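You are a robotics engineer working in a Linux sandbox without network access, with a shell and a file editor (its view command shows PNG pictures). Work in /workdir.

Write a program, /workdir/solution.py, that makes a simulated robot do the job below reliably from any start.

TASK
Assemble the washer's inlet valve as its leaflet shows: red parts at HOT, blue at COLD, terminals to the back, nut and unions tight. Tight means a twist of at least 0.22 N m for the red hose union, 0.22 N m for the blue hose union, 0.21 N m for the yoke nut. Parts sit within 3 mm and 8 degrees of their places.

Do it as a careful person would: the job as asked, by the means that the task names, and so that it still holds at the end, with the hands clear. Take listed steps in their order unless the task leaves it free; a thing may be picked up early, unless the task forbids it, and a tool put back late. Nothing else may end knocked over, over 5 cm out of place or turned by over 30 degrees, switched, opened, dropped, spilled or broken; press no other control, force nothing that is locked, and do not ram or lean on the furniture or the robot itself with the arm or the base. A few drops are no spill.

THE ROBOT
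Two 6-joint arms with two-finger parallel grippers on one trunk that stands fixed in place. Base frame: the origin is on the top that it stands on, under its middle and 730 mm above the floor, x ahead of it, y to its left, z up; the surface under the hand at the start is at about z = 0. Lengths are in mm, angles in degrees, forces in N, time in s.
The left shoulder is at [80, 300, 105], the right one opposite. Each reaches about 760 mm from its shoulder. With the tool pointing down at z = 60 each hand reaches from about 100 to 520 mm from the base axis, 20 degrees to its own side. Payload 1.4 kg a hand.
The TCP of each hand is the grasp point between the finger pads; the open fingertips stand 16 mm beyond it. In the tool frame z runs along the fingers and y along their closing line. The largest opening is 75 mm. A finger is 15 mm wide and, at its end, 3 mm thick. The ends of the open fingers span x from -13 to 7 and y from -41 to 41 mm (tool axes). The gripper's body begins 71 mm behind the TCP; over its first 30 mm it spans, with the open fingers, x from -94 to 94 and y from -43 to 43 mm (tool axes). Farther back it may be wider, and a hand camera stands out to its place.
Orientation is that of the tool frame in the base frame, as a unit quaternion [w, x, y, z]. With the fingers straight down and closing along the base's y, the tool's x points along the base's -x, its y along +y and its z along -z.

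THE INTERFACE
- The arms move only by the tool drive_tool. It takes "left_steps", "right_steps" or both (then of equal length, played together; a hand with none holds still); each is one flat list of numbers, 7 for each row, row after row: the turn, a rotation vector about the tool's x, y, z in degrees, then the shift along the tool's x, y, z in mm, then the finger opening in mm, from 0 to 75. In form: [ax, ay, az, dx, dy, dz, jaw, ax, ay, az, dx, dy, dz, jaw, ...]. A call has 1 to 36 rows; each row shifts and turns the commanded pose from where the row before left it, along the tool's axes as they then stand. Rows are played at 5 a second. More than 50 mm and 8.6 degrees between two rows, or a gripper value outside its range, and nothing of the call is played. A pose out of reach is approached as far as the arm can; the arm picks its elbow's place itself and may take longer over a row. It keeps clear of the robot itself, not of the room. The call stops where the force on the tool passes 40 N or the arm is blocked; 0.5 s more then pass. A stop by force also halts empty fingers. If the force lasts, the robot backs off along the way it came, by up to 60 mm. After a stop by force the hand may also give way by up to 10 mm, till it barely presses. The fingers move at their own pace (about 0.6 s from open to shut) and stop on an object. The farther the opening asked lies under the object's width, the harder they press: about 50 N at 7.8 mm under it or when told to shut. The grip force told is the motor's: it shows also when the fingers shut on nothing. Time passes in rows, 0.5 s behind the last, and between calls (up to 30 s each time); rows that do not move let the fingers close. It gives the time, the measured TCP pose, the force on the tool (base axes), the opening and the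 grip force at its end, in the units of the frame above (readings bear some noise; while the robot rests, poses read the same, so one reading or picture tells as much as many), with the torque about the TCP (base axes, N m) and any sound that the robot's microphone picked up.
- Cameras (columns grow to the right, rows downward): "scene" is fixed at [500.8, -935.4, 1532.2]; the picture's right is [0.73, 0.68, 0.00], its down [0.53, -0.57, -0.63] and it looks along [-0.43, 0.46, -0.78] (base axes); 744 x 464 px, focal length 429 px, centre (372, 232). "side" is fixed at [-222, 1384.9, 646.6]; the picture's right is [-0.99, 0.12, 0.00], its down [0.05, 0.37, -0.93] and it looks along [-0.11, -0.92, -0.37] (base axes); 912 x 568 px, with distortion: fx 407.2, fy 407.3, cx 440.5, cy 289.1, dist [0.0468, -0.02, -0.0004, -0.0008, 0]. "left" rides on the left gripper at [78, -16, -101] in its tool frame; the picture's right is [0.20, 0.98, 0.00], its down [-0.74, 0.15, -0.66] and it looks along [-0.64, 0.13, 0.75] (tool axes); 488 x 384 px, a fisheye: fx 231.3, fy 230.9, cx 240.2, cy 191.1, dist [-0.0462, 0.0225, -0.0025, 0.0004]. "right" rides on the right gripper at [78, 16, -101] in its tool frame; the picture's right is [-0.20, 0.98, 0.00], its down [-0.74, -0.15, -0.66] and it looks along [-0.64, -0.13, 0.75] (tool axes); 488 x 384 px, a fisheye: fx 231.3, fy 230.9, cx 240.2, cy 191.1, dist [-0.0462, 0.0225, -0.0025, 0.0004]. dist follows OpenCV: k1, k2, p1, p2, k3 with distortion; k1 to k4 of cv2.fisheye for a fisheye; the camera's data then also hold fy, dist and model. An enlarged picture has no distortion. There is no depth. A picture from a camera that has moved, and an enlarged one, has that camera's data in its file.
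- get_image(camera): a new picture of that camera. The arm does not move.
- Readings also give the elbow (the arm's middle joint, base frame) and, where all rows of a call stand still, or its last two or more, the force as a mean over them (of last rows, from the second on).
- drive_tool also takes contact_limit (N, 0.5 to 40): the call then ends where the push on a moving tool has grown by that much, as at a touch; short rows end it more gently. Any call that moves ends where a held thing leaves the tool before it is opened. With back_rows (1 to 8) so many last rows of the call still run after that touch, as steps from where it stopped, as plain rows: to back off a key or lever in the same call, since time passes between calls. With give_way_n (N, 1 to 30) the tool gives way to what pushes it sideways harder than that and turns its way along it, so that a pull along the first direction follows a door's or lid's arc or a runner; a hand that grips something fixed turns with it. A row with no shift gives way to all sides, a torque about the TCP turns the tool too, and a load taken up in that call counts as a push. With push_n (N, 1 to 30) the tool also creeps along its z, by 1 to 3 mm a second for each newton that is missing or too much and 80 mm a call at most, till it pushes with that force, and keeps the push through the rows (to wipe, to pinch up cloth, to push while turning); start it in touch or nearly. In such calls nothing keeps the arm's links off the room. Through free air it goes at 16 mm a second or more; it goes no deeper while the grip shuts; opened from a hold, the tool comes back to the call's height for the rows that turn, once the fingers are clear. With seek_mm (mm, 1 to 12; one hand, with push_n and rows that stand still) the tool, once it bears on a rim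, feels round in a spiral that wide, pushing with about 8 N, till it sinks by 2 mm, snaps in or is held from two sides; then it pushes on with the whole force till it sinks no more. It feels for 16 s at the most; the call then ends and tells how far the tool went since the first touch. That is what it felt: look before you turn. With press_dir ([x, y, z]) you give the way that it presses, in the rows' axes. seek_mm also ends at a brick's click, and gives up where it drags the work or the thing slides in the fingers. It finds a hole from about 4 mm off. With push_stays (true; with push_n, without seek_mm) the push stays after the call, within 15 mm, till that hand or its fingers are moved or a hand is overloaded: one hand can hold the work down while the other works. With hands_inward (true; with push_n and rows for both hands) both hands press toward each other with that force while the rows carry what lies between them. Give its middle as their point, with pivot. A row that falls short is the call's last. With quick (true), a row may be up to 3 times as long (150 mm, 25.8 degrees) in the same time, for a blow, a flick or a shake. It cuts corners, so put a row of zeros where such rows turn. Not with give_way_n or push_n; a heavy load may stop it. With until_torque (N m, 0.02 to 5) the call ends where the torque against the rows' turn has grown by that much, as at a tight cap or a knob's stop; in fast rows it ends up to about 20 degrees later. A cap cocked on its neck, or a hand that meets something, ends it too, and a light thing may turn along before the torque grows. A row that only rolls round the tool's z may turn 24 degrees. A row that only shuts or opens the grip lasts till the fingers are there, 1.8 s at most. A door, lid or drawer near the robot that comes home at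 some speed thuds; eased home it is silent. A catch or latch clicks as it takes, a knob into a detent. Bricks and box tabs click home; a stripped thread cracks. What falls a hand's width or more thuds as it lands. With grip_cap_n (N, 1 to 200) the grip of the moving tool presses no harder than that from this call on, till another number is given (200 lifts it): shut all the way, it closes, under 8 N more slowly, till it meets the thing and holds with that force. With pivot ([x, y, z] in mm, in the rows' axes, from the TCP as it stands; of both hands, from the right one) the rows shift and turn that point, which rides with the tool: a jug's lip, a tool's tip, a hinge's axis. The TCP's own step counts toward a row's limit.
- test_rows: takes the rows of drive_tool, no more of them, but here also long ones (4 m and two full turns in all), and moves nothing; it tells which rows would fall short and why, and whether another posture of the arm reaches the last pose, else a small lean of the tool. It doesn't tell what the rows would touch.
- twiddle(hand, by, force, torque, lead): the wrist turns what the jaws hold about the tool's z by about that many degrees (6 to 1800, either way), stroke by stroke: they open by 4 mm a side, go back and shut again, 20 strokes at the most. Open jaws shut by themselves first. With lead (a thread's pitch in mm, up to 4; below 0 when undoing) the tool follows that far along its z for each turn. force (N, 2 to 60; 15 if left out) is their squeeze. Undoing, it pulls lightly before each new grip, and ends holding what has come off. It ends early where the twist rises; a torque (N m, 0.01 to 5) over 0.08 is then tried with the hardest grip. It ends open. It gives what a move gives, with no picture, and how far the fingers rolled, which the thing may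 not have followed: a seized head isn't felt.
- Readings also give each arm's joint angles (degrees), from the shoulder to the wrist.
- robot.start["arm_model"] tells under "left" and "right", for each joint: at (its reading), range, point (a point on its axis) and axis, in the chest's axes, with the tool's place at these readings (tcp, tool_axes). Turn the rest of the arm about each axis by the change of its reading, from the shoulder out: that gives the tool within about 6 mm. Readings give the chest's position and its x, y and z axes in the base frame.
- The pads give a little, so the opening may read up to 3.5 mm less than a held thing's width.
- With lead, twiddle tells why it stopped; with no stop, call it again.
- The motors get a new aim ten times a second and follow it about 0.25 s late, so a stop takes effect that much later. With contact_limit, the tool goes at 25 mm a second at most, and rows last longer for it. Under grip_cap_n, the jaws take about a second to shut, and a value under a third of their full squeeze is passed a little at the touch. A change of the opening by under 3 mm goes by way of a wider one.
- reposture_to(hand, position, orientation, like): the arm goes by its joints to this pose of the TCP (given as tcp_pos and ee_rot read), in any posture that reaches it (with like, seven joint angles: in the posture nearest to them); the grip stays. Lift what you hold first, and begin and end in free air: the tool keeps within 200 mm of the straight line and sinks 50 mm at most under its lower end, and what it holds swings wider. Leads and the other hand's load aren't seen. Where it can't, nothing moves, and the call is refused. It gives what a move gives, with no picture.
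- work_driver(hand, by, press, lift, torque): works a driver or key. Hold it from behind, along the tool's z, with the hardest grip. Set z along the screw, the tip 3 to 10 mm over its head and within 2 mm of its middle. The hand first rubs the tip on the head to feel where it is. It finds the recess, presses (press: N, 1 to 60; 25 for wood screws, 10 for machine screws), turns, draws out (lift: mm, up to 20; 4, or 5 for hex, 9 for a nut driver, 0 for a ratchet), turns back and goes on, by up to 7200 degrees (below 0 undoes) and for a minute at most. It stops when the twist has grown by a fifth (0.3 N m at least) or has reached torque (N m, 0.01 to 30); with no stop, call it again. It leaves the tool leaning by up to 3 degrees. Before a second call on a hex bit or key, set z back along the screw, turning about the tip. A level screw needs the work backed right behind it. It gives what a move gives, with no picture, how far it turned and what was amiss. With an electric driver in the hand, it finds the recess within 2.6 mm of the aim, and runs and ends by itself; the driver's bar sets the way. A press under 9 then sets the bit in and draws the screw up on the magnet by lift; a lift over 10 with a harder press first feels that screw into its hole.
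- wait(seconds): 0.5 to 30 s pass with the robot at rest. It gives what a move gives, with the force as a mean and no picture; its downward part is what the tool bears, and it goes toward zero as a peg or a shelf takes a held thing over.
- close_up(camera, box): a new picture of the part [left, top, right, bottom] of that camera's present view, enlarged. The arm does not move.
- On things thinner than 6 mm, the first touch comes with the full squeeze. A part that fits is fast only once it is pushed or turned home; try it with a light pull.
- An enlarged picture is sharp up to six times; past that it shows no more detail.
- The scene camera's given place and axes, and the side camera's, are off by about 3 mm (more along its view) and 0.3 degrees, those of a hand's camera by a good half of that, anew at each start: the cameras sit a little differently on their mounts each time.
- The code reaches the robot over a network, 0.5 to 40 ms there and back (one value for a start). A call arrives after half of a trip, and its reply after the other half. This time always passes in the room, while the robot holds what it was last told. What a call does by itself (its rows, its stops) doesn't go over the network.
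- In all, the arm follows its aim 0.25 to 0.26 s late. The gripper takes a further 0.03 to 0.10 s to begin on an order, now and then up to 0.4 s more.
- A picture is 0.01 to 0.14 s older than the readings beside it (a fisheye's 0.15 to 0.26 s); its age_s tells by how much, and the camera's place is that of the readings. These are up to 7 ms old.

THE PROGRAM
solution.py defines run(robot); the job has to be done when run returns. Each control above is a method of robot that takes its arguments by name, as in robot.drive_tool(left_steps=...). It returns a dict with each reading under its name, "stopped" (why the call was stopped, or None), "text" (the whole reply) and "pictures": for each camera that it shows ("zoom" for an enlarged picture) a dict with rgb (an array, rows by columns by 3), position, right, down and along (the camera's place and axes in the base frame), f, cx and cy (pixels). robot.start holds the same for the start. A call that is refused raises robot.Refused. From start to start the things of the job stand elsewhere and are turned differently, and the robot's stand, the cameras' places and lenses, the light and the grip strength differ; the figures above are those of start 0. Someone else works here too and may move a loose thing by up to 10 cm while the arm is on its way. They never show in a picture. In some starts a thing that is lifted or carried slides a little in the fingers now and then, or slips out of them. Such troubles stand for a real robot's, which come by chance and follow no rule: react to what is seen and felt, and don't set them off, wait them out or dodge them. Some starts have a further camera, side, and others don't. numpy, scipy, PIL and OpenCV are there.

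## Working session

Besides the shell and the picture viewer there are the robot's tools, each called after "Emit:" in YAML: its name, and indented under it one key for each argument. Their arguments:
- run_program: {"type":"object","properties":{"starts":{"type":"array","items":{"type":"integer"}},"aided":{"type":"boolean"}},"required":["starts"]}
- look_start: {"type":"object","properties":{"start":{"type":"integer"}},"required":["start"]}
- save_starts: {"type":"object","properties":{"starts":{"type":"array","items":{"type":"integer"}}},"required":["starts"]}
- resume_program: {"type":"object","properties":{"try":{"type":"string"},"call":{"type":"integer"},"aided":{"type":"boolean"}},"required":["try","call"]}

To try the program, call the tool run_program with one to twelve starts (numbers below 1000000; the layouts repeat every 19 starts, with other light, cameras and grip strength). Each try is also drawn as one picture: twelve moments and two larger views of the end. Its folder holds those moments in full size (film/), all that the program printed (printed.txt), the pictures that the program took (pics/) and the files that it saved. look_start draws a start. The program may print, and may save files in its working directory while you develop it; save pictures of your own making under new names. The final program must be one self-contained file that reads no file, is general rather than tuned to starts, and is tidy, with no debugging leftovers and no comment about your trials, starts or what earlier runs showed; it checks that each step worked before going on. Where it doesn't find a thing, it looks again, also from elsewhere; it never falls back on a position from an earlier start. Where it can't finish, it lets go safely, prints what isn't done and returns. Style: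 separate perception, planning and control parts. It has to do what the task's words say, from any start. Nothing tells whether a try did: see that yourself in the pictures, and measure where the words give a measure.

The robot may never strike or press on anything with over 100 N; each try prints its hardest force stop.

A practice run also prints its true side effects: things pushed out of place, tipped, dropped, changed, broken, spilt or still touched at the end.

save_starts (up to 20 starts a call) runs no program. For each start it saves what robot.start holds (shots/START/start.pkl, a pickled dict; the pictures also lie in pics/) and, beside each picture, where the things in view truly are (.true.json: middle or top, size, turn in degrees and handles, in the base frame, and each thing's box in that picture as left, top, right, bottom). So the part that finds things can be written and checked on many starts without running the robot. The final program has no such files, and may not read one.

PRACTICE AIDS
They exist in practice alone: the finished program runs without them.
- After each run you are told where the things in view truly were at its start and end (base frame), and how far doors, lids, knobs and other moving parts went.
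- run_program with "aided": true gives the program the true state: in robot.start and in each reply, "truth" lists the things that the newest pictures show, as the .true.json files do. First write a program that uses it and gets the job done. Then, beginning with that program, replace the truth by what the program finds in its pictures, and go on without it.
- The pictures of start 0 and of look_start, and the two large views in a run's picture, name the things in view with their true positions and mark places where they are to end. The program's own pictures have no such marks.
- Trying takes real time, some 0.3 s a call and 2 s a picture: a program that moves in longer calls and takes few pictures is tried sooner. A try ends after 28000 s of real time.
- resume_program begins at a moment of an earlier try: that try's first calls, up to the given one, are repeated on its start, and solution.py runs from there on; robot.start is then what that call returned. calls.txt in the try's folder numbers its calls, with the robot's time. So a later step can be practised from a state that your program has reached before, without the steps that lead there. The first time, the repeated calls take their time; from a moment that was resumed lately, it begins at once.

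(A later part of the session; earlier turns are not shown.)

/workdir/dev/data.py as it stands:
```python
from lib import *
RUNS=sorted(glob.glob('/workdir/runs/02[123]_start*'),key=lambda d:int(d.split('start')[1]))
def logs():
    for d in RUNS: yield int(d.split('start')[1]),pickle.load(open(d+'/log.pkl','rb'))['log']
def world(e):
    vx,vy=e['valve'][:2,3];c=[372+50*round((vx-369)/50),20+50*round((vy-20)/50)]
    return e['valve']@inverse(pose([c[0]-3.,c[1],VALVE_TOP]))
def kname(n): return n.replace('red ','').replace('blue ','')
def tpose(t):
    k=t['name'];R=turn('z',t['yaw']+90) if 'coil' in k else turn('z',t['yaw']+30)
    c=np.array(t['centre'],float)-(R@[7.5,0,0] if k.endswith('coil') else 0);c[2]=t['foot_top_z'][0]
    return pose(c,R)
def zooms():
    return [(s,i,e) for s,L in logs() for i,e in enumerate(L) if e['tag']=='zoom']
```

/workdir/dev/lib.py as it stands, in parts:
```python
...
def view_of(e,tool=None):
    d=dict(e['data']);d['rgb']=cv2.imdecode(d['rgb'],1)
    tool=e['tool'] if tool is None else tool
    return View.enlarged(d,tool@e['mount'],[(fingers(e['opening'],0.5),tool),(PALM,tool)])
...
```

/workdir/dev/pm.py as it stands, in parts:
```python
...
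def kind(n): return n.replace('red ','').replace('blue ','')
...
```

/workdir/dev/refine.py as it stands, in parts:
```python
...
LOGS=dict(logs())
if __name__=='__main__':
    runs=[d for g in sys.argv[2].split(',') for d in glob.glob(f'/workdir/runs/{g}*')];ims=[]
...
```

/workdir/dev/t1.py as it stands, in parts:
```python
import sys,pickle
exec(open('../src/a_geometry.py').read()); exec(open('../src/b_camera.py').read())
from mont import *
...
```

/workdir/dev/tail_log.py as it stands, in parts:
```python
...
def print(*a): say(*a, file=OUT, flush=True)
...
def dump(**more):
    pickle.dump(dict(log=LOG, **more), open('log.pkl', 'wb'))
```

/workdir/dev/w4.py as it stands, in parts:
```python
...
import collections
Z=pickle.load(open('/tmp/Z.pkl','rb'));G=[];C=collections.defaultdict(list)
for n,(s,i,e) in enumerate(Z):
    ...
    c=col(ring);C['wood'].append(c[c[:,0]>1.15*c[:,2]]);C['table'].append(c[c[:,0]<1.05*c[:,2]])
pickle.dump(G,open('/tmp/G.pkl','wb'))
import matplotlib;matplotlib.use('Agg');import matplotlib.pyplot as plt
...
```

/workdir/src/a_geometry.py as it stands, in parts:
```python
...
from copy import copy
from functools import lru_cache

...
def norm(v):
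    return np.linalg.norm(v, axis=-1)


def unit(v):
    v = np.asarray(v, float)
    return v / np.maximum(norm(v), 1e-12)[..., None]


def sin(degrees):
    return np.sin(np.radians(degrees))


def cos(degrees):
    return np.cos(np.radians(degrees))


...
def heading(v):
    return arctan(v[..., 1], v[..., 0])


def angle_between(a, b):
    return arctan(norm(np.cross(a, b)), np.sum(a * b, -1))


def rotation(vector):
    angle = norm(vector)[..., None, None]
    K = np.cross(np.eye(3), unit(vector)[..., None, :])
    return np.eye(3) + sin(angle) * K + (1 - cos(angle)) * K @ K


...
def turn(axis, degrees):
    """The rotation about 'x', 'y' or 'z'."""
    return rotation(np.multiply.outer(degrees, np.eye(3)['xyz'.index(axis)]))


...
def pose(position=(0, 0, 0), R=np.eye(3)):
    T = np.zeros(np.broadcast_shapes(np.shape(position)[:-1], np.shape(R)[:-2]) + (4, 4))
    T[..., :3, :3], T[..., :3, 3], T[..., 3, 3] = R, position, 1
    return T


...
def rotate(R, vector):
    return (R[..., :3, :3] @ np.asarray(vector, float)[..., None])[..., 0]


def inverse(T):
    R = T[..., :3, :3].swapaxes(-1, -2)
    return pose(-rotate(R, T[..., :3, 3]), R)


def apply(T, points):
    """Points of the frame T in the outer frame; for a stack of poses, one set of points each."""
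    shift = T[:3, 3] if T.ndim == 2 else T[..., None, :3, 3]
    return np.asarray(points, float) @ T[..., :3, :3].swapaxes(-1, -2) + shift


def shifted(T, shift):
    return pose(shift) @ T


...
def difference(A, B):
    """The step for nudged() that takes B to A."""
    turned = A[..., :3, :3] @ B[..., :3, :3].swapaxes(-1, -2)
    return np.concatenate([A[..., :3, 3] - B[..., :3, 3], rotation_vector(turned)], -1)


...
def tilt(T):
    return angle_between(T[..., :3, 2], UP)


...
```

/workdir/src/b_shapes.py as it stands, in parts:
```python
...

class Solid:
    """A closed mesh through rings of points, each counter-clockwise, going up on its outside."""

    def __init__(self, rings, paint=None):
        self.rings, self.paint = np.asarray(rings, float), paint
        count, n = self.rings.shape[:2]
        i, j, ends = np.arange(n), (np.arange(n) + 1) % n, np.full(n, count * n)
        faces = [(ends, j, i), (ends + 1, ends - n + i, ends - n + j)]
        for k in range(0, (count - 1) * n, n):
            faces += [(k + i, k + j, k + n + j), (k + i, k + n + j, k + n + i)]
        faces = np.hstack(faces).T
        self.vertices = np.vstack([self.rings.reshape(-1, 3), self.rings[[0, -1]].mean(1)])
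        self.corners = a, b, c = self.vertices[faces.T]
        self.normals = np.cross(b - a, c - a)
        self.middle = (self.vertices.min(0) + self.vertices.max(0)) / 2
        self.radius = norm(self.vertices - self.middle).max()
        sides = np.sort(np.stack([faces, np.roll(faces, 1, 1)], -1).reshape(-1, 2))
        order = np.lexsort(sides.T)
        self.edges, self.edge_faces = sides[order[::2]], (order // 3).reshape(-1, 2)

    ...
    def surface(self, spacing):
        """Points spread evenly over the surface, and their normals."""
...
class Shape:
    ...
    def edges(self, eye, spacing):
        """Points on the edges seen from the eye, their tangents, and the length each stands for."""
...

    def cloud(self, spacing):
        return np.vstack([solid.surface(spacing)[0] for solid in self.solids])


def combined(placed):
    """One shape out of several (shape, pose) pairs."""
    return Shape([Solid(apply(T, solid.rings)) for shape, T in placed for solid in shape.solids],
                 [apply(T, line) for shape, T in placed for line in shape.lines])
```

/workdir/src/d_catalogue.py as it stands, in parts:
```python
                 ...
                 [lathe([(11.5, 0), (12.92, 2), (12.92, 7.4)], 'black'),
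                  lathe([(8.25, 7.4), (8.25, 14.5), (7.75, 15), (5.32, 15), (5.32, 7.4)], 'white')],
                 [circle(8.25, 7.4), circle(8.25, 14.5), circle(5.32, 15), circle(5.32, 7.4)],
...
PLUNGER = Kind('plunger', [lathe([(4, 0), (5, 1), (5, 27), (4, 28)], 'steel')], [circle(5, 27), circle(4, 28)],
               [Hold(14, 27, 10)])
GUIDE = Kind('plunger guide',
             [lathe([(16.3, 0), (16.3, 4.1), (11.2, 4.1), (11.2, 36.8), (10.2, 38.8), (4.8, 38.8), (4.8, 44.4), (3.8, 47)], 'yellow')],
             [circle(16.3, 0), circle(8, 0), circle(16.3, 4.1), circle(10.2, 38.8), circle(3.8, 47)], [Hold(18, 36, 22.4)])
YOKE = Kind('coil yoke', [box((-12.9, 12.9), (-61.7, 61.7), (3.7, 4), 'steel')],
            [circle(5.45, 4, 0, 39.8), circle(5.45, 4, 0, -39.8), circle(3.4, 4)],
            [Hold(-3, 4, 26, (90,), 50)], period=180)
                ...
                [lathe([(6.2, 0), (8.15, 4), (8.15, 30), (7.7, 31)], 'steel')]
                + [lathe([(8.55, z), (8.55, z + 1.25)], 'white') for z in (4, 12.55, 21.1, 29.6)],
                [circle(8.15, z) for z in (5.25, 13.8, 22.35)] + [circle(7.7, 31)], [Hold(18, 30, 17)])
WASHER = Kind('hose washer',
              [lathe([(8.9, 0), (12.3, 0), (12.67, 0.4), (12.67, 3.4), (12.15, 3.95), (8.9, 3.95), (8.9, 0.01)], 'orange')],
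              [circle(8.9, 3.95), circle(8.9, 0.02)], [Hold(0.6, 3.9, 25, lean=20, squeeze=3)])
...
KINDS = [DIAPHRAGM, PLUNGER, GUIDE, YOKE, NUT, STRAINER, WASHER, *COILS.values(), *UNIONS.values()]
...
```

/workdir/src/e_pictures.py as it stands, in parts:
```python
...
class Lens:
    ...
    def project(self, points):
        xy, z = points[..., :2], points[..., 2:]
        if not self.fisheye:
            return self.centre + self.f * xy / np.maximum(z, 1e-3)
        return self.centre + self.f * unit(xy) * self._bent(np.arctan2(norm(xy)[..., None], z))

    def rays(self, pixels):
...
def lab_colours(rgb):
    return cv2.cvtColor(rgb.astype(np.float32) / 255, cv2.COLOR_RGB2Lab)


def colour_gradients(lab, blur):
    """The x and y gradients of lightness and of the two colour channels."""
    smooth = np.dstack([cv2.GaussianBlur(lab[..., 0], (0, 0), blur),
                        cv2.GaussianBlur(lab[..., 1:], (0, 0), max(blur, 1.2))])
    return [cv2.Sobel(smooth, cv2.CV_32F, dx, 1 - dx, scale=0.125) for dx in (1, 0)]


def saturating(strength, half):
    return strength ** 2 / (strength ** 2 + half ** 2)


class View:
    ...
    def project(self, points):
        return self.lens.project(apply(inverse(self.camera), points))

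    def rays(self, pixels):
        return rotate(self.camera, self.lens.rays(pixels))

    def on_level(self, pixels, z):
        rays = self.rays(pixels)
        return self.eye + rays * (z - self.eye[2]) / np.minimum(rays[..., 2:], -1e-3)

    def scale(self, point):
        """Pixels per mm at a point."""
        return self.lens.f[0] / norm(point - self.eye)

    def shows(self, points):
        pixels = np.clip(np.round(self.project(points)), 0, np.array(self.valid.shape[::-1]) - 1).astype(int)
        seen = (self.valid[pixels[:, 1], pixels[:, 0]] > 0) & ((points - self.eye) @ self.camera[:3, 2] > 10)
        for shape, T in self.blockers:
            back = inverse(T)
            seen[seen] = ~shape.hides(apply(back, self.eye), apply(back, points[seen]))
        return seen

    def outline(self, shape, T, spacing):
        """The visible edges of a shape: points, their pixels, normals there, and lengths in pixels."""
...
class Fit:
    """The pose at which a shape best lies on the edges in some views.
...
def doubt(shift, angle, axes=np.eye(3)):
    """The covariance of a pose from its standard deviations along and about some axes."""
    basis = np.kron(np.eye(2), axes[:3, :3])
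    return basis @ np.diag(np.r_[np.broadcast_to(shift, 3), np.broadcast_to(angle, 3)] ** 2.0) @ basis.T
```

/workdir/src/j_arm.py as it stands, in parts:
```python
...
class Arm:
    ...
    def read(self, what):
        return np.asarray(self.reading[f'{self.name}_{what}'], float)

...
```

View /tmp/m.png

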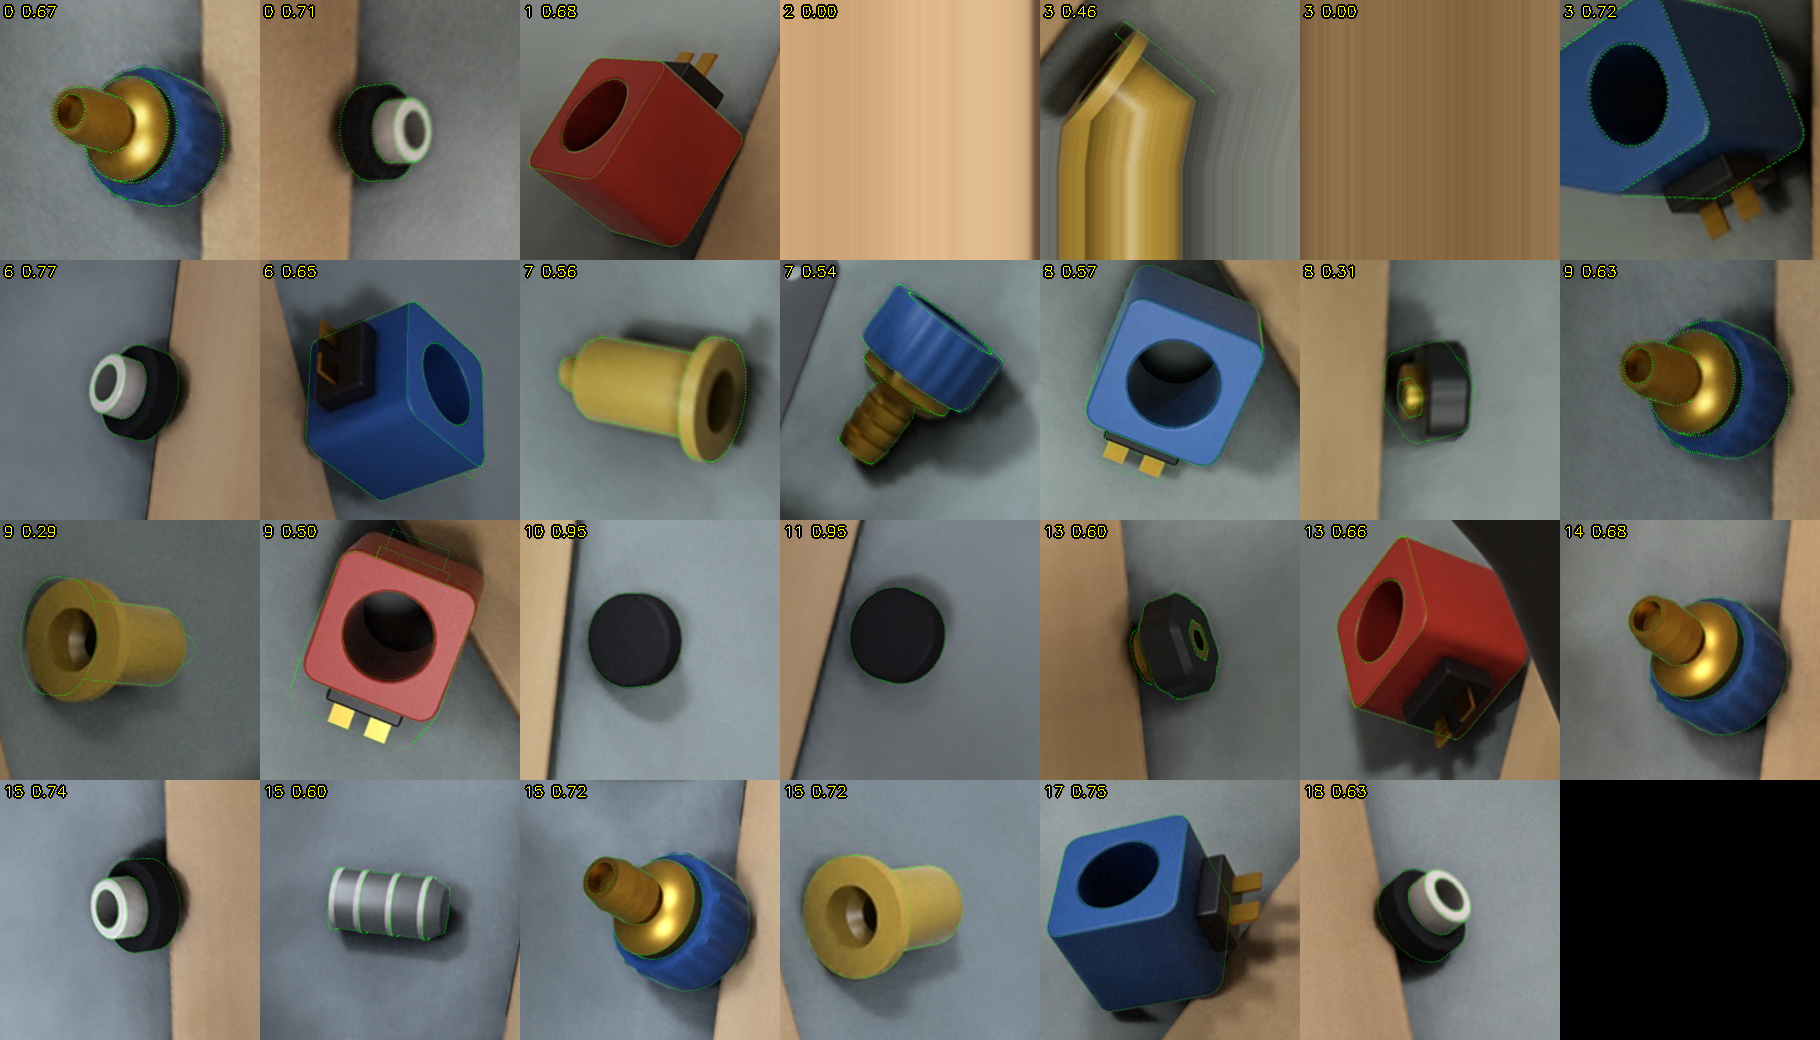

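```bash
cd /workdir/dev; export OMP_NUM_THREADS=1 OPENBLAS_NUM_THREADS=1; sed -i '/^import matplotlib/,$d' w4.py; cat >> w4.py <<'E'
for j,(k,L) in enumerate(C.items()):
    M=np.array([np.median(c,0) for c in L if len(c)>3])+6
    u,w=np.log(M[:,0]/M[:,1]),np.log(M[:,2]/M[:,1]);pc=lambda x:np.percentile(x,[0,5,50,95,100])
    print(f'{k:22}',len(M),'u',pc(u),'w',pc(w),'max',pc(M.max(1)).round())
for k in KINDS: print(k.name,np.percentile([g[2] for g in G if Z[g[0]][2]['thing']['name']==k.name],[0,10,50,90]))
E
python3 w4.py
```

```text
plunger guide yellow   36 u [0.12 0.16 0.22 0.3  0.3 ] w [-0.98 -0.94 -0.84 -0.7  -0.44] max [ 82.  93. 142. 176. 181.]
wood                   280 u [0.   0.14 0.2  0.25 1.04] w [-0.56 -0.36 -0.29 -0.21 -0.19] max [ 76. 115. 158. 195. 214.]
table                  108 u [-0.67 -0.12 -0.06 -0.01  0.02] w [-0.05 -0.04  0.    0.16  0.64] max [ 68.  90. 122. 159. 178.]
hose washer orange     37 u [0.55 0.56 0.65 0.71 0.73] w [-0.64 -0.62 -0.54 -0.46 -0.45] max [137. 140. 174. 204. 212.]
coil yoke steel        19 u [-0.06 -0.03  0.01  0.07  0.07] w [-0.12 -0.05 -0.01  0.06  0.07] max [ 74.  78. 130. 175. 179.]
hose union blue        18 u [-0.53 -0.48 -0.37 -0.21 -0.2 ] w [0.37 0.37 0.47 0.53 0.54] max [ 68.  72.  94. 142. 151.]
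hose union brass       37 u [0.26 0.3  0.36 0.46 0.46] w [-1.23 -1.19 -1.09 -0.94 -0.92] max [ 79.  88. 109. 135. 154.]
diaphragm black        34 u [-0.05 -0.05  0.02  0.08  0.11] w [-0.13 -0.07  0.    0.1   0.12] max [15. 20. 31. 43. 45.]
diaphragm white        32 u [-0.01 -0.    0.06  0.09  0.11] w [-0.18 -0.14 -0.08 -0.02 -0.01] max [ 89.  99. 132. 192. 196.]
strainer steel         34 u [-0.05 -0.04  0.01  0.06  0.07] w [-0.16 -0.1  -0.05  0.02  0.05] max [ 76.  83. 112. 182. 221.]
strainer white         140 u [-0.05 -0.03  0.1   0.18  0.25] w [-0.31 -0.27 -0.13  0.01  0.05] max [ 56.  77. 116. 174. 221.]
plunger steel          36 u [-0.03 -0.03  0.02  0.08  0.09] w [-0.15 -0.09 -0.04  0.04  0.08] max [ 77.  90. 116. 186. 219.]
coil blue              19 u [-0.58 -0.57 -0.38 -0.23 -0.22] w [0.27 0.39 0.47 0.57 0.61] max [ 51.  71. 103. 181. 190.]
coil black             36 u [-0.2  -0.14  0.1   0.34  0.36] w [-0.65 -0.41 -0.03  0.15  0.2 ] max [ 22.  25.  37. 111. 134.]
coil brass             72 u [-0.01  0.1   0.26  0.38  0.4 ] w [-1.28 -1.11 -0.74 -0.1  -0.03] max [ 21.  29. 102. 223. 260.]
yoke nut black         16 u [-0.08 -0.07  0.    0.06  0.06] w [-0.14 -0.11 -0.03  0.08  0.09] max [34. 36. 52. 82. 83.]
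hose union red         19 u [0.74 0.8  1.06 1.14 1.15] w [-0.39 -0.37 -0.3  -0.13 -0.13] max [ 69.  85. 104. 125. 129.]
coil red               19 u [0.67 0.86 1.11 1.17 1.17] w [-0.34 -0.31 -0.21 -0.09 -0.03] max [ 71.  86. 132. 194. 222.]
yoke nut brass         2 u [0.27 0.27 0.33 0.38 0.38] w [-0.88 -0.87 -0.8  -0.72 -0.72] max [63. 64. 74. 84. 85.]
diaphragm [0.61 0.66 0.72 0.82]
plunger [0.28 0.39 0.52 0.69]
plunger guide [0.4  0.45 0.53 0.59]
coil yoke [0.53 0.56 0.83 0.89]
yoke nut [0.55 0.7  0.79 0.84]
strainer [0.36 0.43 0.56 0.69]
hose washer [0.62 0.71 0.78 0.83]
red coil [0.51 0.55 0.66 0.74]
blue coil [0.51 0.53 0.62 0.72]
red hose union [0.46 0.54 0.6  0.67]
blue hose union [0.53 0.55 0.68 0.74]
```

```bash
cd /workdir; python3 - <<'E'
p='src/b_shapes.py';s=open(p).read()
s=s.replace("""        self.radius = norm(self.vertices - self.middle).max()

    def hides(self, eye, points, slack=0.8):""","""        self.radius = norm(self.vertices - self.middle).max()

    def hides(self, eye, points, slack=0.8):""")
s=s.replace("""    def cloud(self, spacing):
        return np.vstack([solid.surface(spacing)[0] for solid in self.solids])
""","""    def cloud(self, spacing):
        return np.vstack([solid.surface(spacing)[0] for solid in self.solids])

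    @cached_property
    def skin(self):
        \"\"\"Points on the painted solids, their normals, and their paints.\"\"\"
        patches = [(*solid.surface(PATCH), solid.paint) for solid in self.solids if solid.paint]
        return (np.vstack([patch[0] for patch in patches] or [np.zeros((0, 3))]),
                np.vstack([patch[1] for patch in patches] or [np.zeros((0, 3))]),
                np.array([paint for points, _, paint in patches for _ in points]))
""")
s=s.replace("class Solid:","PATCH = 3.0\n\n\nclass Solid:")
open(p,'w').write(s)
p='src/a_geometry.py';s=open(p).read()
s=s.replace("import lru_cache","import cached_property, lru_cache")
open(p,'w').write(s)
p='src/d_catalogue.py';s=open(p).read()
s=s.replace("'brass'","'yellow'").replace("(5.32, 7.4)], 'white')","(5.32, 7.4)], 'grey')").replace("(8.55, z + 1.25)], 'white')","(8.55, z + 1.25)])")
open(p,'w').write(s)
E
cd dev; cat > det.py <<'E'
from data import *
# Each paint as the logarithms of its red and of its blue over its green.
PAINTS = {'wood': (0.24, -0.33), 'grey': (0.03, -0.03), 'yellow': (0.25, -0.75), 'orange': (0.62, -0.54),
          'red': (0.85, -0.2), 'blue': (-0.3, 0.4)}
HALF,BASE,AREA=1.5,0.25,0.08
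class Clues:
    """The edges of a view by their direction, and its paints, on a grid of cells."""
    CELL, RIM = 0.7, 80
    def __init__(self, view, point):
        self.view, self.cell = view, self.CELL * view.scale(point)
        rgb, valid = (cv2.resize(image, None, fx=1 / self.cell, fy=1 / self.cell, interpolation=cv2.INTER_AREA) for image in (view.rgb, view.valid))
        gx, gy = colour_gradients(lab_colours(rgb), 0.7)
        across = np.array([norm(gx * cos(a) + gy * sin(a)) for a in range(0, 180, 15)], np.float32)
        self.edges = saturating(np.maximum(across - 1.5 * np.roll(across, 6, 0), 0), HALF) * valid
        logs = np.log(cv2.blur(rgb, (2, 2), anchor=(0,0)) + 6.0) if 0 else np.log(cv2.GaussianBlur(rgb,(0,0),0.7) + 6.0)
        nearest = norm((logs[..., ::2] - logs[..., 1:2])[:, :, None] - list(PAINTS.values())).argmin(-1)
        self.paints = {name: nearest == k for k, name in enumerate(PAINTS)}
        dark = rgb.max(-1) < 0.5 * np.percentile(rgb.max(-1), 75)
        self.paints.update(black=dark, steel=self.paints['grey'] & (rgb.max(-1) > 40), grey=self.paints['grey'] & ~dark)
        self.maps = {key: np.pad(np.float32(values * valid), self.RIM) for key, values in
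                     [*enumerate(self.edges - BASE), *((name, mask - 0.5) for name, mask in self.paints.items())]}
    def cells(self, pixels):
        return np.clip((pixels + 0.5) / self.cell, 0, np.array(self.edges.shape[:0:-1]) - 1).astype(int)
    def patches(self, shape, T):
        points, normals, paints = shape.skin
        eye = apply(inverse(T), self.view.eye)
        facing = np.sum(normals * unit(eye - points), 1)
        seen = (facing > 0.3) & ((paints != 'steel') | (rotate(T, normals)[:, 2] > 0.8))
        seen[seen] = ~shape.hides(eye, points[seen]) & self.view.shows(apply(T, points[seen]))
        return self.cells(self.view.project(apply(T, points[seen]))), paints[seen], facing[seen] * PATCH ** 2
    def likeness(self, shape, T):
        cells, paints, areas = self.patches(shape, T)
        return np.dot([self.paints[paint][y, x] for (x, y), paint in zip(cells, paints)], areas) / max(areas.sum(), 1)
    def slide(self, shape, T, reach):
        """The evidence for a shape at its best place across the line of sight, and its pose there."""
        view, reach = self.view, min(int(reach / self.CELL), self.RIM)
        _, pixels, normals, lengths = view.outline(shape, T, 2.5)
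        cells, paints, areas = self.patches(shape, T)
        total = np.zeros((2 * reach + 1,) * 2, np.float32)
        for (x, y), key, weight in zip(np.vstack([self.cells(pixels), cells]) + self.RIM, [*np.round(heading(normals) / 15).astype(int) % 12, *paints],
                                       np.float32(np.r_[lengths / self.cell * self.CELL, AREA * areas])):
            total += weight * self.maps[key][y - reach:y + reach + 1, x - reach:x + reach + 1]
        middle = apply(T, shape.middle)
        ray = view.rays(view.project(middle) + self.cell * (np.array(np.unravel_index(total.argmax(), total.shape))[::-1] - reach))
        return total.max(), shifted(T, view.eye + ray * (middle - view.eye)[2] / ray[2] - middle)
    def area(self, paint, point, radius):
        (x, y), (rows, columns) = self.cells(self.view.project(point)), np.indices(self.edges.shape[1:])
        return self.paints[paint][np.hypot(columns - x, rows - y) < radius / self.CELL].sum() * self.CELL ** 2
def attitudes(kind, tilts=None):
    tilts = tilts or ((0,20) if kind is YOKE else (0,20,90) if kind.period==360 else np.linspace(0,180,9))
    axes = [rotation(tilt * np.array([cos(a), sin(a), 0])) for tilt in tilts for a in np.linspace(0, 360, int(sin(tilt) * 18) + 1, endpoint=False)]
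    return pose(R=np.array([R @ turn('z', a) for R in axes for a in range(0, kind.period, 15 if kind.period!=180 else 6)]))
def resting(kind, T, view, point, level):
    vs = apply(T, kind.shape.vertices); m = apply(T, kind.shape.middle)
    return shifted(T, view.on_level(view.project(point), level + m[2] - vs[:, 2].min()) - m)
KN={k.name:k for k in KINDS}
MAIN={k:max(set(k.shape.skin[2]),key=list(k.shape.skin[2]).count) for k in KINDS}
def candidates(v,P,level,kinds=KINDS):
    c=Clues(v,P);out=[]
    for k in kinds:
        if c.area(MAIN[k],P,k.shape.radius+10)<0.15*k.shape.radius**2: continue
        R=sorted([c.slide(k.shape,resting(k,T,v,P,level+8*(k in(YOKE,WASHER))),8+.7*k.shape.radius) for T in attitudes(k)],key=lambda r:-r[0])
        F=[Fit(k.shape,T,[v],doubt(4,(10,10,8)),(2,1,.6,.4)) for _,T in R[:5]]
        ev=[c.slide(k.shape,f.pose,0)[0] for f in F];f=F[np.argmax(ev)]
        out.append((max(ev),k.name,f.score,c.likeness(k.shape,f.pose),f.pose))
    return sorted(out,key=lambda o:-o[0])
if __name__=='__main__':
    Z=pickle.load(open('/tmp/Z.pkl','rb'));G=pickle.load(open('/tmp/G.pkl','rb'));res=[];part=int(sys.argv[1]);rng=np.random.default_rng(0)
    for n,T,sc in G[part::2]:
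        s,i,e=Z[n];t=e['thing'];k=KN[t['name']];v=view_of(e);P=apply(T,k.shape.middle)+rng.normal(0,3,3)
        t0=time.time();out=candidates(v,P,0 if t['foot_top_z'][0]<6 else 12);res.append((n,T,out,time.time()-t0))
    pickle.dump(res,open(f'/tmp/res{part}.pkl','wb'))
E
cat > w5.py <<'E'
from det import *
Z=pickle.load(open('/tmp/Z.pkl','rb'));res=sum([pickle.load(open(f'/tmp/res{p}.pkl','rb')) for p in(0,1)],[])
import collections;S=collections.defaultdict(list);N=collections.defaultdict(list)
for n,T,out,dt in res:
    s,i,e=Z[n];t=e['thing'];k=KN[t['name']]
    good=out and out[0][1]==t['name'] and norm(apply(out[0][4],k.shape.middle)-apply(T,k.shape.middle))<7 and (angle_between(out[0][4][:3,2],T[:3,2])<12 or k in(PLUNGER,WASHER) and tilt(out[0][4])>168) and (k.period<360 or abs(difference(out[0][4],T)[5])<10)
    if not good: print(n,s,t['name'],t['tilt'],[(o[1],round(o[0]),round(float(o[2]),2),round(float(o[3]),2),round(tilt(o[4])),round(norm(o[4][:3,3]-T[:3,3]))) for o in out[:3]])
    for o in out: (S if o[1]==t['name'] else N)[kname(o[1])].append([o[0],o[2],o[3]])
for k in S: print(f'{k:14} pos',*np.percentile(S[k],[0,10,50],axis=0).T,'neg',*(np.percentile(N[k],[50,90,100],axis=0).T if N[k] else ''))
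print(np.percentile([r[3] for r in res],[50,90,100]))
E
export OMP_NUM_THREADS=1 OPENBLAS_NUM_THREADS=1; (python3 det.py 0 & python3 det.py 1; wait); python3 w5.py
```

```text
6 0 plunger 0 [('coil yoke', 49, 0.33, 1.0, 24, 95), ('plunger', 44, 0.57, 1.0, 2, 3), ('strainer', 20, 0.11, 0.28, 36, 13)]
10 0 red hose union 0 [('red coil', 208, 0.56, 0.79, 0, 83), ('red hose union', 191, 0.67, 0.86, 1, 0), ('coil yoke', 58, 0.07, 0.96, 33, 143)]
12 0 plunger 0 [('coil yoke', 142, 0.26, 0.99, 24, 37), ('plunger', 40, 0.56, 1.0, 3, 2), ('strainer', 11, 0.08, 0.0, 19, 9)]
28 1 strainer 0 [('coil yoke', 141, 0.33, 0.97, 24, 45), ('strainer', 85, 0.39, 1.0, 28, 22), ('diaphragm', 35, 0.31, 0.43, 56, 13)]
31 1 red coil 20 [('red coil', 279, 0.68, 1.0, 20, 0), ('coil yoke', 64, 0.16, 1.0, 30, 41), ('red hose union', 58, 0.12, 1.0, 130, 28)]
33 2 plunger 0 [('coil yoke', 122, 0.17, 0.95, 14, 55), ('plunger', 41, 0.52, 1.0, 3, 3), ('strainer', 28, 0.09, 1.0, 45, 14)]
37 2 strainer 0 [('coil yoke', 152, 0.35, 0.99, 18, 52), ('strainer', 124, 0.58, 1.0, 1, 1), ('diaphragm', 43, 0.3, 0.48, 2, 11)]
47 2 diaphragm 0 [('coil yoke', 143, 0.31, 1.0, 21, 58), ('diaphragm', 142, 0.69, 0.88, 1, 2), ('strainer', 122, 0.23, 0.95, 29, 12)]
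53 3 yoke nut 0 [('coil yoke', 152, 0.32, 0.99, 15, 42), ('yoke nut', 110, 0.45, 0.84, 18, 7), ('diaphragm', 91, 0.22, 0.59, 7, 5)]
67 4 yoke nut 0 [('coil yoke', 255, 0.61, 0.99, 29, 70), ('yoke nut', 118, 0.8, 0.89, 4, 2), ('diaphragm', 62, 0.15, 0.5, 12, 3)]
85 5 yoke nut 0 [('coil yoke', 247, 0.62, 0.99, 27, 66), ('yoke nut', 106, 0.54, 0.87, 12, 6), ('strainer', 60, 0.18, 0.48, 15, 10)]
87 5 blue coil 0 [('blue coil', 333, 0.84, 0.95, 0, 0), ('strainer', 98, 0.25, 0.0, 48, 27), ('blue hose union', 80, 0.16, 0.94, 152, 38)]
89 5 strainer 0 [('coil yoke', 126, 0.11, 0.99, 19, 28), ('strainer', 121, 0.48, 1.0, 24, 12), ('diaphragm', 42, 0.27, 0.51, 40, 17)]
97 6 plunger 0 [('coil yoke', 150, 0.29, 1.0, 23, 39), ('plunger', 45, 0.45, 1.0, 2, 1), ('strainer', 25, 0.11, 0.54, 167, 32)]
103 6 strainer 0 [('coil yoke', 132, 0.27, 1.0, 1, 34), ('strainer', 109, 0.64, 1.0, 171, 46), ('diaphragm', 24, 0.26, 0.6, 16, 5)]
105 6 diaphragm 46 [('coil yoke', 134, 0.29, 0.94, 15, 39), ('diaphragm', 103, 0.69, 0.89, 47, 0), ('strainer', 76, 0.17, 1.0, 29, 10)]
111 6 blue coil 16 [('blue coil', 261, 0.62, 0.87, 16, 0), ('coil yoke', 97, 0.38, 0.77, 17, 67), ('yoke nut', 57, 0.19, 0.89, 102, 20)]
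113 7 plunger guide 98 [('coil yoke', 157, 0.33, 0.92, 23, 29), ('plunger guide', 140, 0.37, 0.81, 109, 13), ('strainer', 39, 0.11, 0.0, 37, 44)]
117 7 strainer 0 [('coil yoke', 177, 0.36, 1.0, 8, 46), ('strainer', 117, 0.45, 1.0, 0, 3), ('diaphragm', 55, 0.36, 0.55, 6, 10)]
133 8 strainer 0 [('coil yoke', 153, 0.33, 1.0, 24, 46), ('strainer', 96, 0.68, 1.0, 1, 0), ('diaphragm', 27, 0.24, 0.46, 36, 17)]
139 8 strainer 0 [('coil yoke', 135, 0.27, 0.99, 21, 46), ('strainer', 115, 0.46, 1.0, 16, 12), ('diaphragm', 43, 0.25, 0.45, 25, 10)]
145 9 strainer 0 [('coil yoke', 180, 0.4, 0.98, 16, 47), ('strainer', 129, 0.67, 1.0, 0, 0), ('diaphragm', 55, 0.24, 0.52, 25, 10)]
149 9 plunger 0 [('strainer', 139, 0.65, 1.0, 0, 34), ('coil yoke', 97, 0.21, 0.88, 11, 61), ('diaphragm', 54, 0.23, 0.49, 24, 24)]
154 9 plunger guide 0 [('coil yoke', 191, 0.48, 0.88, 22, 105), ('plunger guide', 129, 0.57, 0.91, 2, 3), ('strainer', 58, 0.19, 0.0, 51, 18)]
156 9 yoke nut 0 [('coil yoke', 102, 0.34, 0.85, 26, 58), ('yoke nut', 82, 0.71, 0.89, 0, 0), ('strainer', 52, 0.18, 1.0, 49, 15)]
162 10 plunger 0 [('coil yoke', 194, 0.37, 0.99, 14, 47), ('strainer', 110, 0.54, 1.0, 2, 37), ('yoke nut', 40, 0.35, 0.02, 45, 22)]
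164 10 strainer 0 [('coil yoke', 192, 0.36, 0.99, 10, 25), ('strainer', 110, 0.56, 1.0, 2, 2), ('diaphragm', 42, 0.27, 0.53, 17, 14)]
172 10 hose washer 0 [('strainer', 145, 0.19, 0.43, 14, 13), ('hose washer', 139, 0.85, 0.51, 3, 1), ('diaphragm', 130, 0.59, 0.15, 4, 5)]
180 11 strainer 0 [('coil yoke', 203, 0.39, 1.0, 35, 46), ('strainer', 127, 0.56, 1.0, 0, 0), ('diaphragm', 55, 0.28, 0.44, 19, 13)]
184 11 yoke nut 0 [('coil yoke', 155, 0.61, 1.0, 23, 62), ('yoke nut', 117, 0.83, 0.89, 1, 0), ('diaphragm', 68, 0.33, 0.87, 116, 24)]
194 12 hose washer 0 [('hose washer', 140, 0.63, 0.56, 17, 5), ('diaphragm', 124, 0.65, 0.07, 16, 12), ('yoke nut', 72, 0.38, 0.02, 157, 18)]
201 12 yoke nut 0 [('coil yoke', 119, 0.29, 0.98, 16, 61), ('yoke nut', 113, 0.79, 0.88, 1, 0), ('diaphragm', 68, 0.16, 0.59, 33, 6)]
203 12 diaphragm 0 [('coil yoke', 181, 0.8, 0.0, 26, 39), ('diaphragm', 113, 0.6, 0.81, 2, 8), ('strainer', 74, 0.28, 0.0, 66, 11)]
223 13 diaphragm 0 [('coil yoke', 135, 0.29, 1.0, 23, 50), ('diaphragm', 135, 0.61, 0.94, 2, 3), ('strainer', 108, 0.26, 0.56, 26, 6)]
229 14 diaphragm 0 [('coil yoke', 157, 0.33, 0.98, 19, 42), ('diaphragm', 142, 0.66, 0.81, 2, 4), ('strainer', 120, 0.23, 0.81, 28, 10)]
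231 14 plunger guide 0 [('coil yoke', 140, 0.32, 1.0, 25, 66), ('plunger guide', 137, 0.53, 0.91, 2, 1), ('strainer', 51, 0.19, 0.0, 137, 32)]
240 15 diaphragm 42 [('coil yoke', 127, 0.28, 0.92, 22, 38), ('strainer', 110, 0.18, 0.95, 5, 10), ('diaphragm', 106, 0.69, 0.86, 42, 0)]
242 15 hose washer 0 [('strainer', 148, 0.25, 0.43, 18, 17), ('hose washer', 141, 0.71, 0.5, 9, 1), ('diaphragm', 131, 0.65, 0.19, 9, 9)]
248 15 yoke nut 0 [('coil yoke', 113, 0.55, 1.0, 2, 60), ('yoke nut', 110, 0.82, 0.88, 0, 0), ('strainer', 80, 0.12, 1.0, 39, 18)]
250 15 diaphragm 0 [('diaphragm', 122, 0.54, 0.89, 2, 10), ('strainer', 82, 0.18, 0.0, 41, 7), ('yoke nut', 80, 0.3, 0.54, 170, 15)]
264 16 yoke nut 0 [('coil yoke', 135, 0.52, 0.99, 22, 58), ('yoke nut', 116, 0.58, 0.88, 11, 6), ('diaphragm', 67, 0.13, 0.59, 27, 8)]
270 16 plunger 0 [('coil yoke', 148, 0.34, 0.95, 9, 23), ('plunger guide', 32, 0.11, 0.88, 131, 78), ('plunger', 29, 0.39, 1.0, 3, 2)]
278 17 yoke nut 0 [('coil yoke', 155, 0.3, 0.96, 3, 18), ('yoke nut', 111, 0.77, 0.83, 3, 1), ('diaphragm', 68, 0.22, 0.58, 25, 10)]
282 17 diaphragm 0 [('coil yoke', 158, 0.18, 0.99, 31, 72), ('diaphragm', 112, 0.66, 0.8, 1, 0), ('yoke nut', 79, 0.3, 0.61, 171, 18)]
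284 17 strainer 0 [('coil yoke', 139, 0.4, 0.98, 34, 67), ('strainer', 62, 0.34, 1.0, 3, 3), ('yoke nut', 41, 0.45, 0.55, 127, 22)]
288 18 diaphragm 36 [('coil yoke', 113, 0.3, 0.91, 23, 51), ('diaphragm', 104, 0.61, 0.9, 36, 0), ('strainer', 96, 0.29, 1.0, 36, 17)]
290 18 hose washer 0 [('hose washer', 126, 0.51, 0.57, 21, 7), ('diaphragm', 118, 0.5, 0.01, 18, 11), ('yoke nut', 69, 0.35, 0.25, 155, 8)]
292 18 plunger 0 [('coil yoke', 177, 0.54, 0.93, 16, 48), ('plunger', 31, 0.37, 1.0, 3, 1), ('yoke nut', 2, 0.16, 0.0, 41, 31)]
303 18 hose washer 0 [('hose washer', 137, 0.76, 0.58, 13, 1), ('diaphragm', 124, 0.57, 0.0, 9, 6), ('yoke nut', 68, 0.33, 0.06, 173, 3)]
5 0 strainer 0 [('coil yoke', 172, 0.33, 1.0, 27, 48), ('strainer', 146, 0.56, 1.0, 0, 1), ('plunger', 31, 0.36, 1.0, 44, 21)]
11 0 diaphragm 44 [('coil yoke', 127, 0.27, 0.94, 14, 44), ('diaphragm', 117, 0.61, 0.93, 45, 3), ('strainer', 89, 0.41, 1.0, 6, 13)]
18 1 hose washer 0 [('diaphragm', 125, 0.46, 0.03, 21, 16), ('hose washer', 124, 0.84, 0.67, 178, 4), ('yoke nut', 65, 0.32, 0.03, 175, 3)]
25 1 yoke nut 0 [('coil yoke', 125, 0.26, 0.95, 32, 23), ('yoke nut', 118, 0.67, 0.85, 7, 4), ('diaphragm', 82, 0.19, 0.55, 24, 11)]
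32 2 diaphragm 0 [('coil yoke', 180, 0.29, 1.0, 36, 58), ('diaphragm', 143, 0.63, 0.88, 3, 4), ('strainer', 127, 0.25, 0.9, 29, 10)]
46 2 plunger 0 [('coil yoke', 173, 0.42, 1.0, 11, 33), ('plunger', 31, 0.47, 1.0, 2, 3), ('strainer', 28, 0.13, 1.0, 30, 34)]
50 3 hose washer 0 [('hose washer', 128, 0.55, 0.57, 22, 7), ('diaphragm', 122, 0.51, 0.01, 17, 12), ('yoke nut', 67, 0.38, 0.3, 156, 6)]
60 3 strainer 0 [('coil yoke', 143, 0.33, 0.99, 20, 53), ('strainer', 130, 0.58, 1.0, 0, 0), ('plunger', 17, 0.25, 1.0, 41, 21)]
62 3 hose washer 0 [('hose washer', 131, 0.78, 0.63, 15, 1), ('diaphragm', 126, 0.58, 0.03, 9, 5), ('yoke nut', 65, 0.32, 0.08, 174, 2)]
66 4 hose washer 0 [('diaphragm', 123, 0.55, 0.03, 18, 12), ('hose washer', 122, 0.48, 0.59, 21, 4), ('yoke nut', 66, 0.37, 0.06, 163, 8)]
68 4 plunger 0 [('coil yoke', 160, 0.49, 0.86, 4, 27), ('yoke nut', 41, 0.38, 0.18, 47, 23), ('diaphragm', 41, 0.24, 0.72, 55, 22)]
70 4 strainer 0 [('coil yoke', 138, 0.25, 1.0, 2, 33), ('strainer', 79, 0.58, 1.0, 0, 6), ('diaphragm', 26, 0.28, 0.63, 13, 4)]
72 4 strainer 0 [('coil yoke', 145, 0.31, 0.95, 10, 35), ('strainer', 90, 0.55, 1.0, 7, 4), ('diaphragm', 45, 0.36, 0.54, 12, 9)]
74 4 plunger 0 [('plunger', 46, 0.48, 1.0, 21, 11), ('yoke nut', 20, 0.18, 0.18, 91, 20), ('diaphragm', 10, 0.26, 0.18, 92, 20)]
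82 5 hose washer 0 [('diaphragm', 123, 0.5, 0.01, 21, 14), ('hose washer', 122, 0.84, 0.65, 178, 4), ('yoke nut', 63, 0.44, 0.09, 155, 8)]
86 5 plunger 0 [('coil yoke', 142, 0.3, 1.0, 23, 69), ('plunger', 35, 0.52, 1.0, 3, 4), ('strainer', 19, 0.13, 0.0, 47, 5)]
92 5 plunger 0 [('strainer', 80, 0.19, 0.0, 20, 31), ('plunger', 35, 0.38, 1.0, 28, 14)]
98 6 hose washer 0 [('hose washer', 120, 0.48, 0.57, 20, 7), ('diaphragm', 120, 0.5, 0.03, 18, 11), ('yoke nut', 63, 0.35, 0.06, 165, 9)]
106 6 plunger 0 [('coil yoke', 132, 0.31, 1.0, 21, 41), ('plunger', 43, 0.52, 1.0, 3, 3), ('strainer', 11, 0.12, 0.0, 39, 15)]
108 6 hose washer 0 [('hose washer', 133, 0.79, 0.57, 14, 1), ('diaphragm', 124, 0.69, 0.0, 12, 9), ('yoke nut', 72, 0.31, 0.15, 166, 7)]
112 7 plunger 0 [('coil yoke', 58, 0.36, 1.0, 30, 89), ('plunger', 42, 0.52, 1.0, 2, 1), ('strainer', 15, 0.09, 0.37, 144, 31)]
114 7 hose washer 0 [('strainer', 146, 0.24, 0.38, 17, 16), ('hose washer', 139, 0.75, 0.47, 9, 1), ('diaphragm', 129, 0.64, 0.15, 9, 8)]
123 7 plunger 0 [('coil yoke', 120, 0.33, 1.0, 5, 65), ('strainer', 116, 0.28, 0.0, 14, 34), ('plunger', 44, 0.71, 1.0, 1, 0)]
136 8 diaphragm 0 [('coil yoke', 193, 0.45, 0.95, 19, 65), ('diaphragm', 138, 0.67, 0.89, 2, 6), ('strainer', 104, 0.25, 0.95, 28, 13)]
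142 8 yoke nut 90 [('coil yoke', 152, 0.36, 0.87, 32, 48), ('yoke nut', 77, 0.32, 0.87, 63, 18), ('diaphragm', 54, 0.32, 0.75, 135, 14)]
150 9 plunger guide 98 [('coil yoke', 163, 0.38, 0.99, 26, 62), ('plunger guide', 162, 0.52, 0.91, 100, 0), ('strainer', 60, 0.13, 0.0, 48, 47)]
155 9 strainer 0 [('coil yoke', 114, 0.28, 0.99, 31, 106), ('strainer', 88, 0.42, 1.0, 2, 1), ('diaphragm', 32, 0.3, 0.5, 14, 25)]
157 9 plunger 0 [('coil yoke', 159, 0.37, 1.0, 20, 51), ('plunger', 49, 0.73, 1.0, 0, 1), ('diaphragm', 10, 0.2, 0.33, 92, 19)]
165 10 hose washer 0 [('hose washer', 128, 0.49, 0.57, 21, 5), ('diaphragm', 127, 0.57, 0.03, 17, 11), ('yoke nut', 72, 0.28, 0.09, 162, 1)]
167 10 yoke nut 0 [('coil yoke', 154, 0.32, 1.0, 18, 58), ('yoke nut', 119, 0.74, 0.87, 7, 2), ('diaphragm', 80, 0.19, 0.51, 29, 9)]
171 10 strainer 0 [('strainer', 104, 0.72, 1.0, 21, 12), ('diaphragm', 30, 0.24, 0.5, 25, 9), ('yoke nut', 15, 0.36, 0.14, 154, 18)]
175 10 diaphragm 121 [('coil yoke', 123, 0.11, 0.91, 27, 16), ('diaphragm', 80, 0.78, 1.0, 140, 3), ('yoke nut', 70, 0.23, 0.98, 26, 22)]
177 11 hose washer 0 [('strainer', 147, 0.25, 0.48, 18, 18), ('hose washer', 141, 0.74, 0.49, 10, 1), ('diaphragm', 125, 0.65, 0.16, 9, 9)]
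181 11 plunger 0 [('coil yoke', 156, 0.35, 1.0, 21, 54), ('plunger', 50, 0.63, 1.0, 3, 3), ('strainer', 14, 0.2, 0.55, 90, 29)]
183 11 diaphragm 123 [('coil yoke', 130, 0.34, 0.86, 22, 13), ('diaphragm', 80, 0.75, 1.0, 153, 3), ('yoke nut', 64, 0.25, 0.67, 107, 6)]
187 11 plunger 0 [('coil yoke', 148, 0.3, 1.0, 23, 31), ('plunger', 45, 0.37, 1.0, 6, 5), ('strainer', 30, 0.2, 0.46, 172, 25)]
193 12 plunger 0 [('coil yoke', 110, 0.32, 1.0, 26, 75), ('plunger', 43, 0.43, 1.0, 2, 1), ('strainer', 14, 0.14, 0.29, 26, 18)]
200 12 strainer 0 [('coil yoke', 122, 0.15, 1.0, 25, 30), ('strainer', 107, 0.64, 1.0, 1, 0), ('diaphragm', 43, 0.21, 0.47, 40, 16)]
204 12 plunger 0 [('coil yoke', 163, 0.77, 0.0, 26, 73), ('strainer', 41, 0.21, 0.5, 65, 48), ('plunger', 23, 0.32, 1.0, 158, 27)]
208 13 plunger 0 [('strainer', 73, 0.21, 0.0, 16, 24), ('plunger', 47, 0.59, 0.8, 2, 1), ('yoke nut', 26, 0.16, 0.23, 116, 27)]
210 13 hose washer 0 [('hose washer', 138, 0.61, 0.53, 20, 7), ('diaphragm', 123, 0.56, 0.03, 17, 12), ('plunger guide', 80, 0.23, 0.0, 22, 10)]
212 13 yoke nut 57 [('coil yoke', 110, 0.28, 0.83, 28, 35), ('yoke nut', 91, 0.69, 0.98, 56, 1), ('diaphragm', 55, 0.41, 0.94, 138, 15)]
214 13 plunger 0 [('coil yoke', 139, 0.81, 0.93, 3, 56), ('plunger', 46, 0.66, 1.0, 2, 2), ('strainer', 25, 0.33, 0.16, 112, 31)]
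218 13 strainer 0 [('coil yoke', 138, 0.35, 1.0, 35, 56), ('strainer', 118, 0.59, 1.0, 6, 1), ('diaphragm', 39, 0.35, 0.35, 10, 27)]
224 14 plunger 0 [('coil yoke', 81, 0.3, 0.72, 15, 53), ('plunger', 45, 0.59, 1.0, 3, 2), ('blue hose union', 32, 0.12, 0.44, 111, 53)]
237 14 strainer 0 [('coil yoke', 120, 0.35, 0.99, 27, 61), ('strainer', 118, 0.48, 1.0, 1, 1), ('plunger', 29, 0.47, 0.0, 136, 27)]
241 15 strainer 90 [('coil yoke', 168, 0.34, 0.99, 14, 33), ('strainer', 93, 0.6, 1.0, 84, 5), ('yoke nut', 54, 0.4, 0.57, 113, 20)]
247 15 plunger 0 [('coil yoke', 146, 0.32, 1.0, 20, 35), ('plunger', 40, 0.19, 1.0, 40, 21), ('strainer', 17, 0.2, 0.43, 151, 31)]
261 16 plunger 0 [('coil yoke', 396, 0.86, 0.95, 3, 37), ('plunger', 44, 0.48, 1.0, 23, 11), ('strainer', 32, 0.18, 0.0, 42, 5)]
271 16 plunger guide 0 [('coil yoke', 186, 0.48, 0.98, 10, 64), ('plunger guide', 139, 0.45, 0.99, 2, 0), ('strainer', 37, 0.15, 0.0, 134, 29)]
279 17 plunger 0 [('coil yoke', 133, 0.29, 0.99, 13, 26), ('plunger', 38, 0.43, 1.0, 3, 1), ('yoke nut', 18, 0.4, 0.27, 117, 38)]
283 17 plunger 0 [('coil yoke', 197, 0.36, 0.99, 24, 67), ('strainer', 36, 0.27, 1.0, 126, 56), ('diaphragm', 30, 0.32, 0.34, 123, 27)]
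289 18 strainer 0 [('coil yoke', 132, 0.29, 1.0, 22, 55), ('strainer', 124, 0.46, 1.0, 0, 1), ('plunger', 31, 0.41, 1.0, 49, 26)]
298 18 strainer 0 [('coil yoke', 136, 0.46, 0.98, 19, 45), ('strainer', 109, 0.4, 1.0, 0, 6), ('diaphragm', 35, 0.31, 0.41, 8, 16)]
plunger guide  pos [129.11 139.87 161.67] [0.37 0.45 0.52] [0.41 0.91 0.98] neg [ 86.14 131.31 152.01] [0.21 0.29 0.35] [0.56 0.67 0.88]
coil yoke      pos [233.68 247.63 290.36] [0.57 0.64 0.84] [0.9  0.94 0.95] neg [120.26 162.9  395.78] [0.31 0.46 0.93] [0.98 1.   1.  ]
diaphragm      pos [ 80.27 104.51 142.57] [0.5  0.6  0.68] [0.8  0.82 0.86] neg [ 44.65 122.16 131.2 ] [0.31 0.65 0.82] [0.41 0.9  0.99]
plunger        pos [23.38 30.4  42.11] [0.17 0.35 0.49] [0.8 1.  1. ] neg [27.96 50.26 55.75] [0.3  0.47 0.54] [0.2 1.  1. ]
yoke nut       pos [ 76.95  86.58 114.56] [0.32 0.5  0.75] [0.83 0.85 0.88] neg [ 50.35  81.28 103.28] [0.3  0.42 0.51] [0.37 0.81 0.98]
hose union     pos [191.27 208.82 237.46] [0.45 0.54 0.62] [0.74 0.85 0.89] neg [ 79.42  96.85 109.59] [0.16 0.23 0.37] [0.83 0.96 1.  ]
hose washer    pos [106.96 121.52 130.28] [0.48 0.53 0.77] [0.47 0.51 0.57] neg [38.91 61.38 69.64] [0.28 0.39 0.61] [0.06 0.17 0.32]
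coil           pos [186.34 259.23 328.89] [0.51 0.56 0.66] [0.73 0.83 0.93] neg [ 27.97  53.63 208.25] [0.16 0.28 0.56] [0.31 0.38 0.79]
strainer       pos [ 62.03  88.82 115.96] [0.34 0.43 0.58] [1. 1. 1.] neg [ 61.49 126.69 156.37] [0.2  0.3  0.65] [0.24 0.94 1.  ]
[3.07 6.56 7.65]
```

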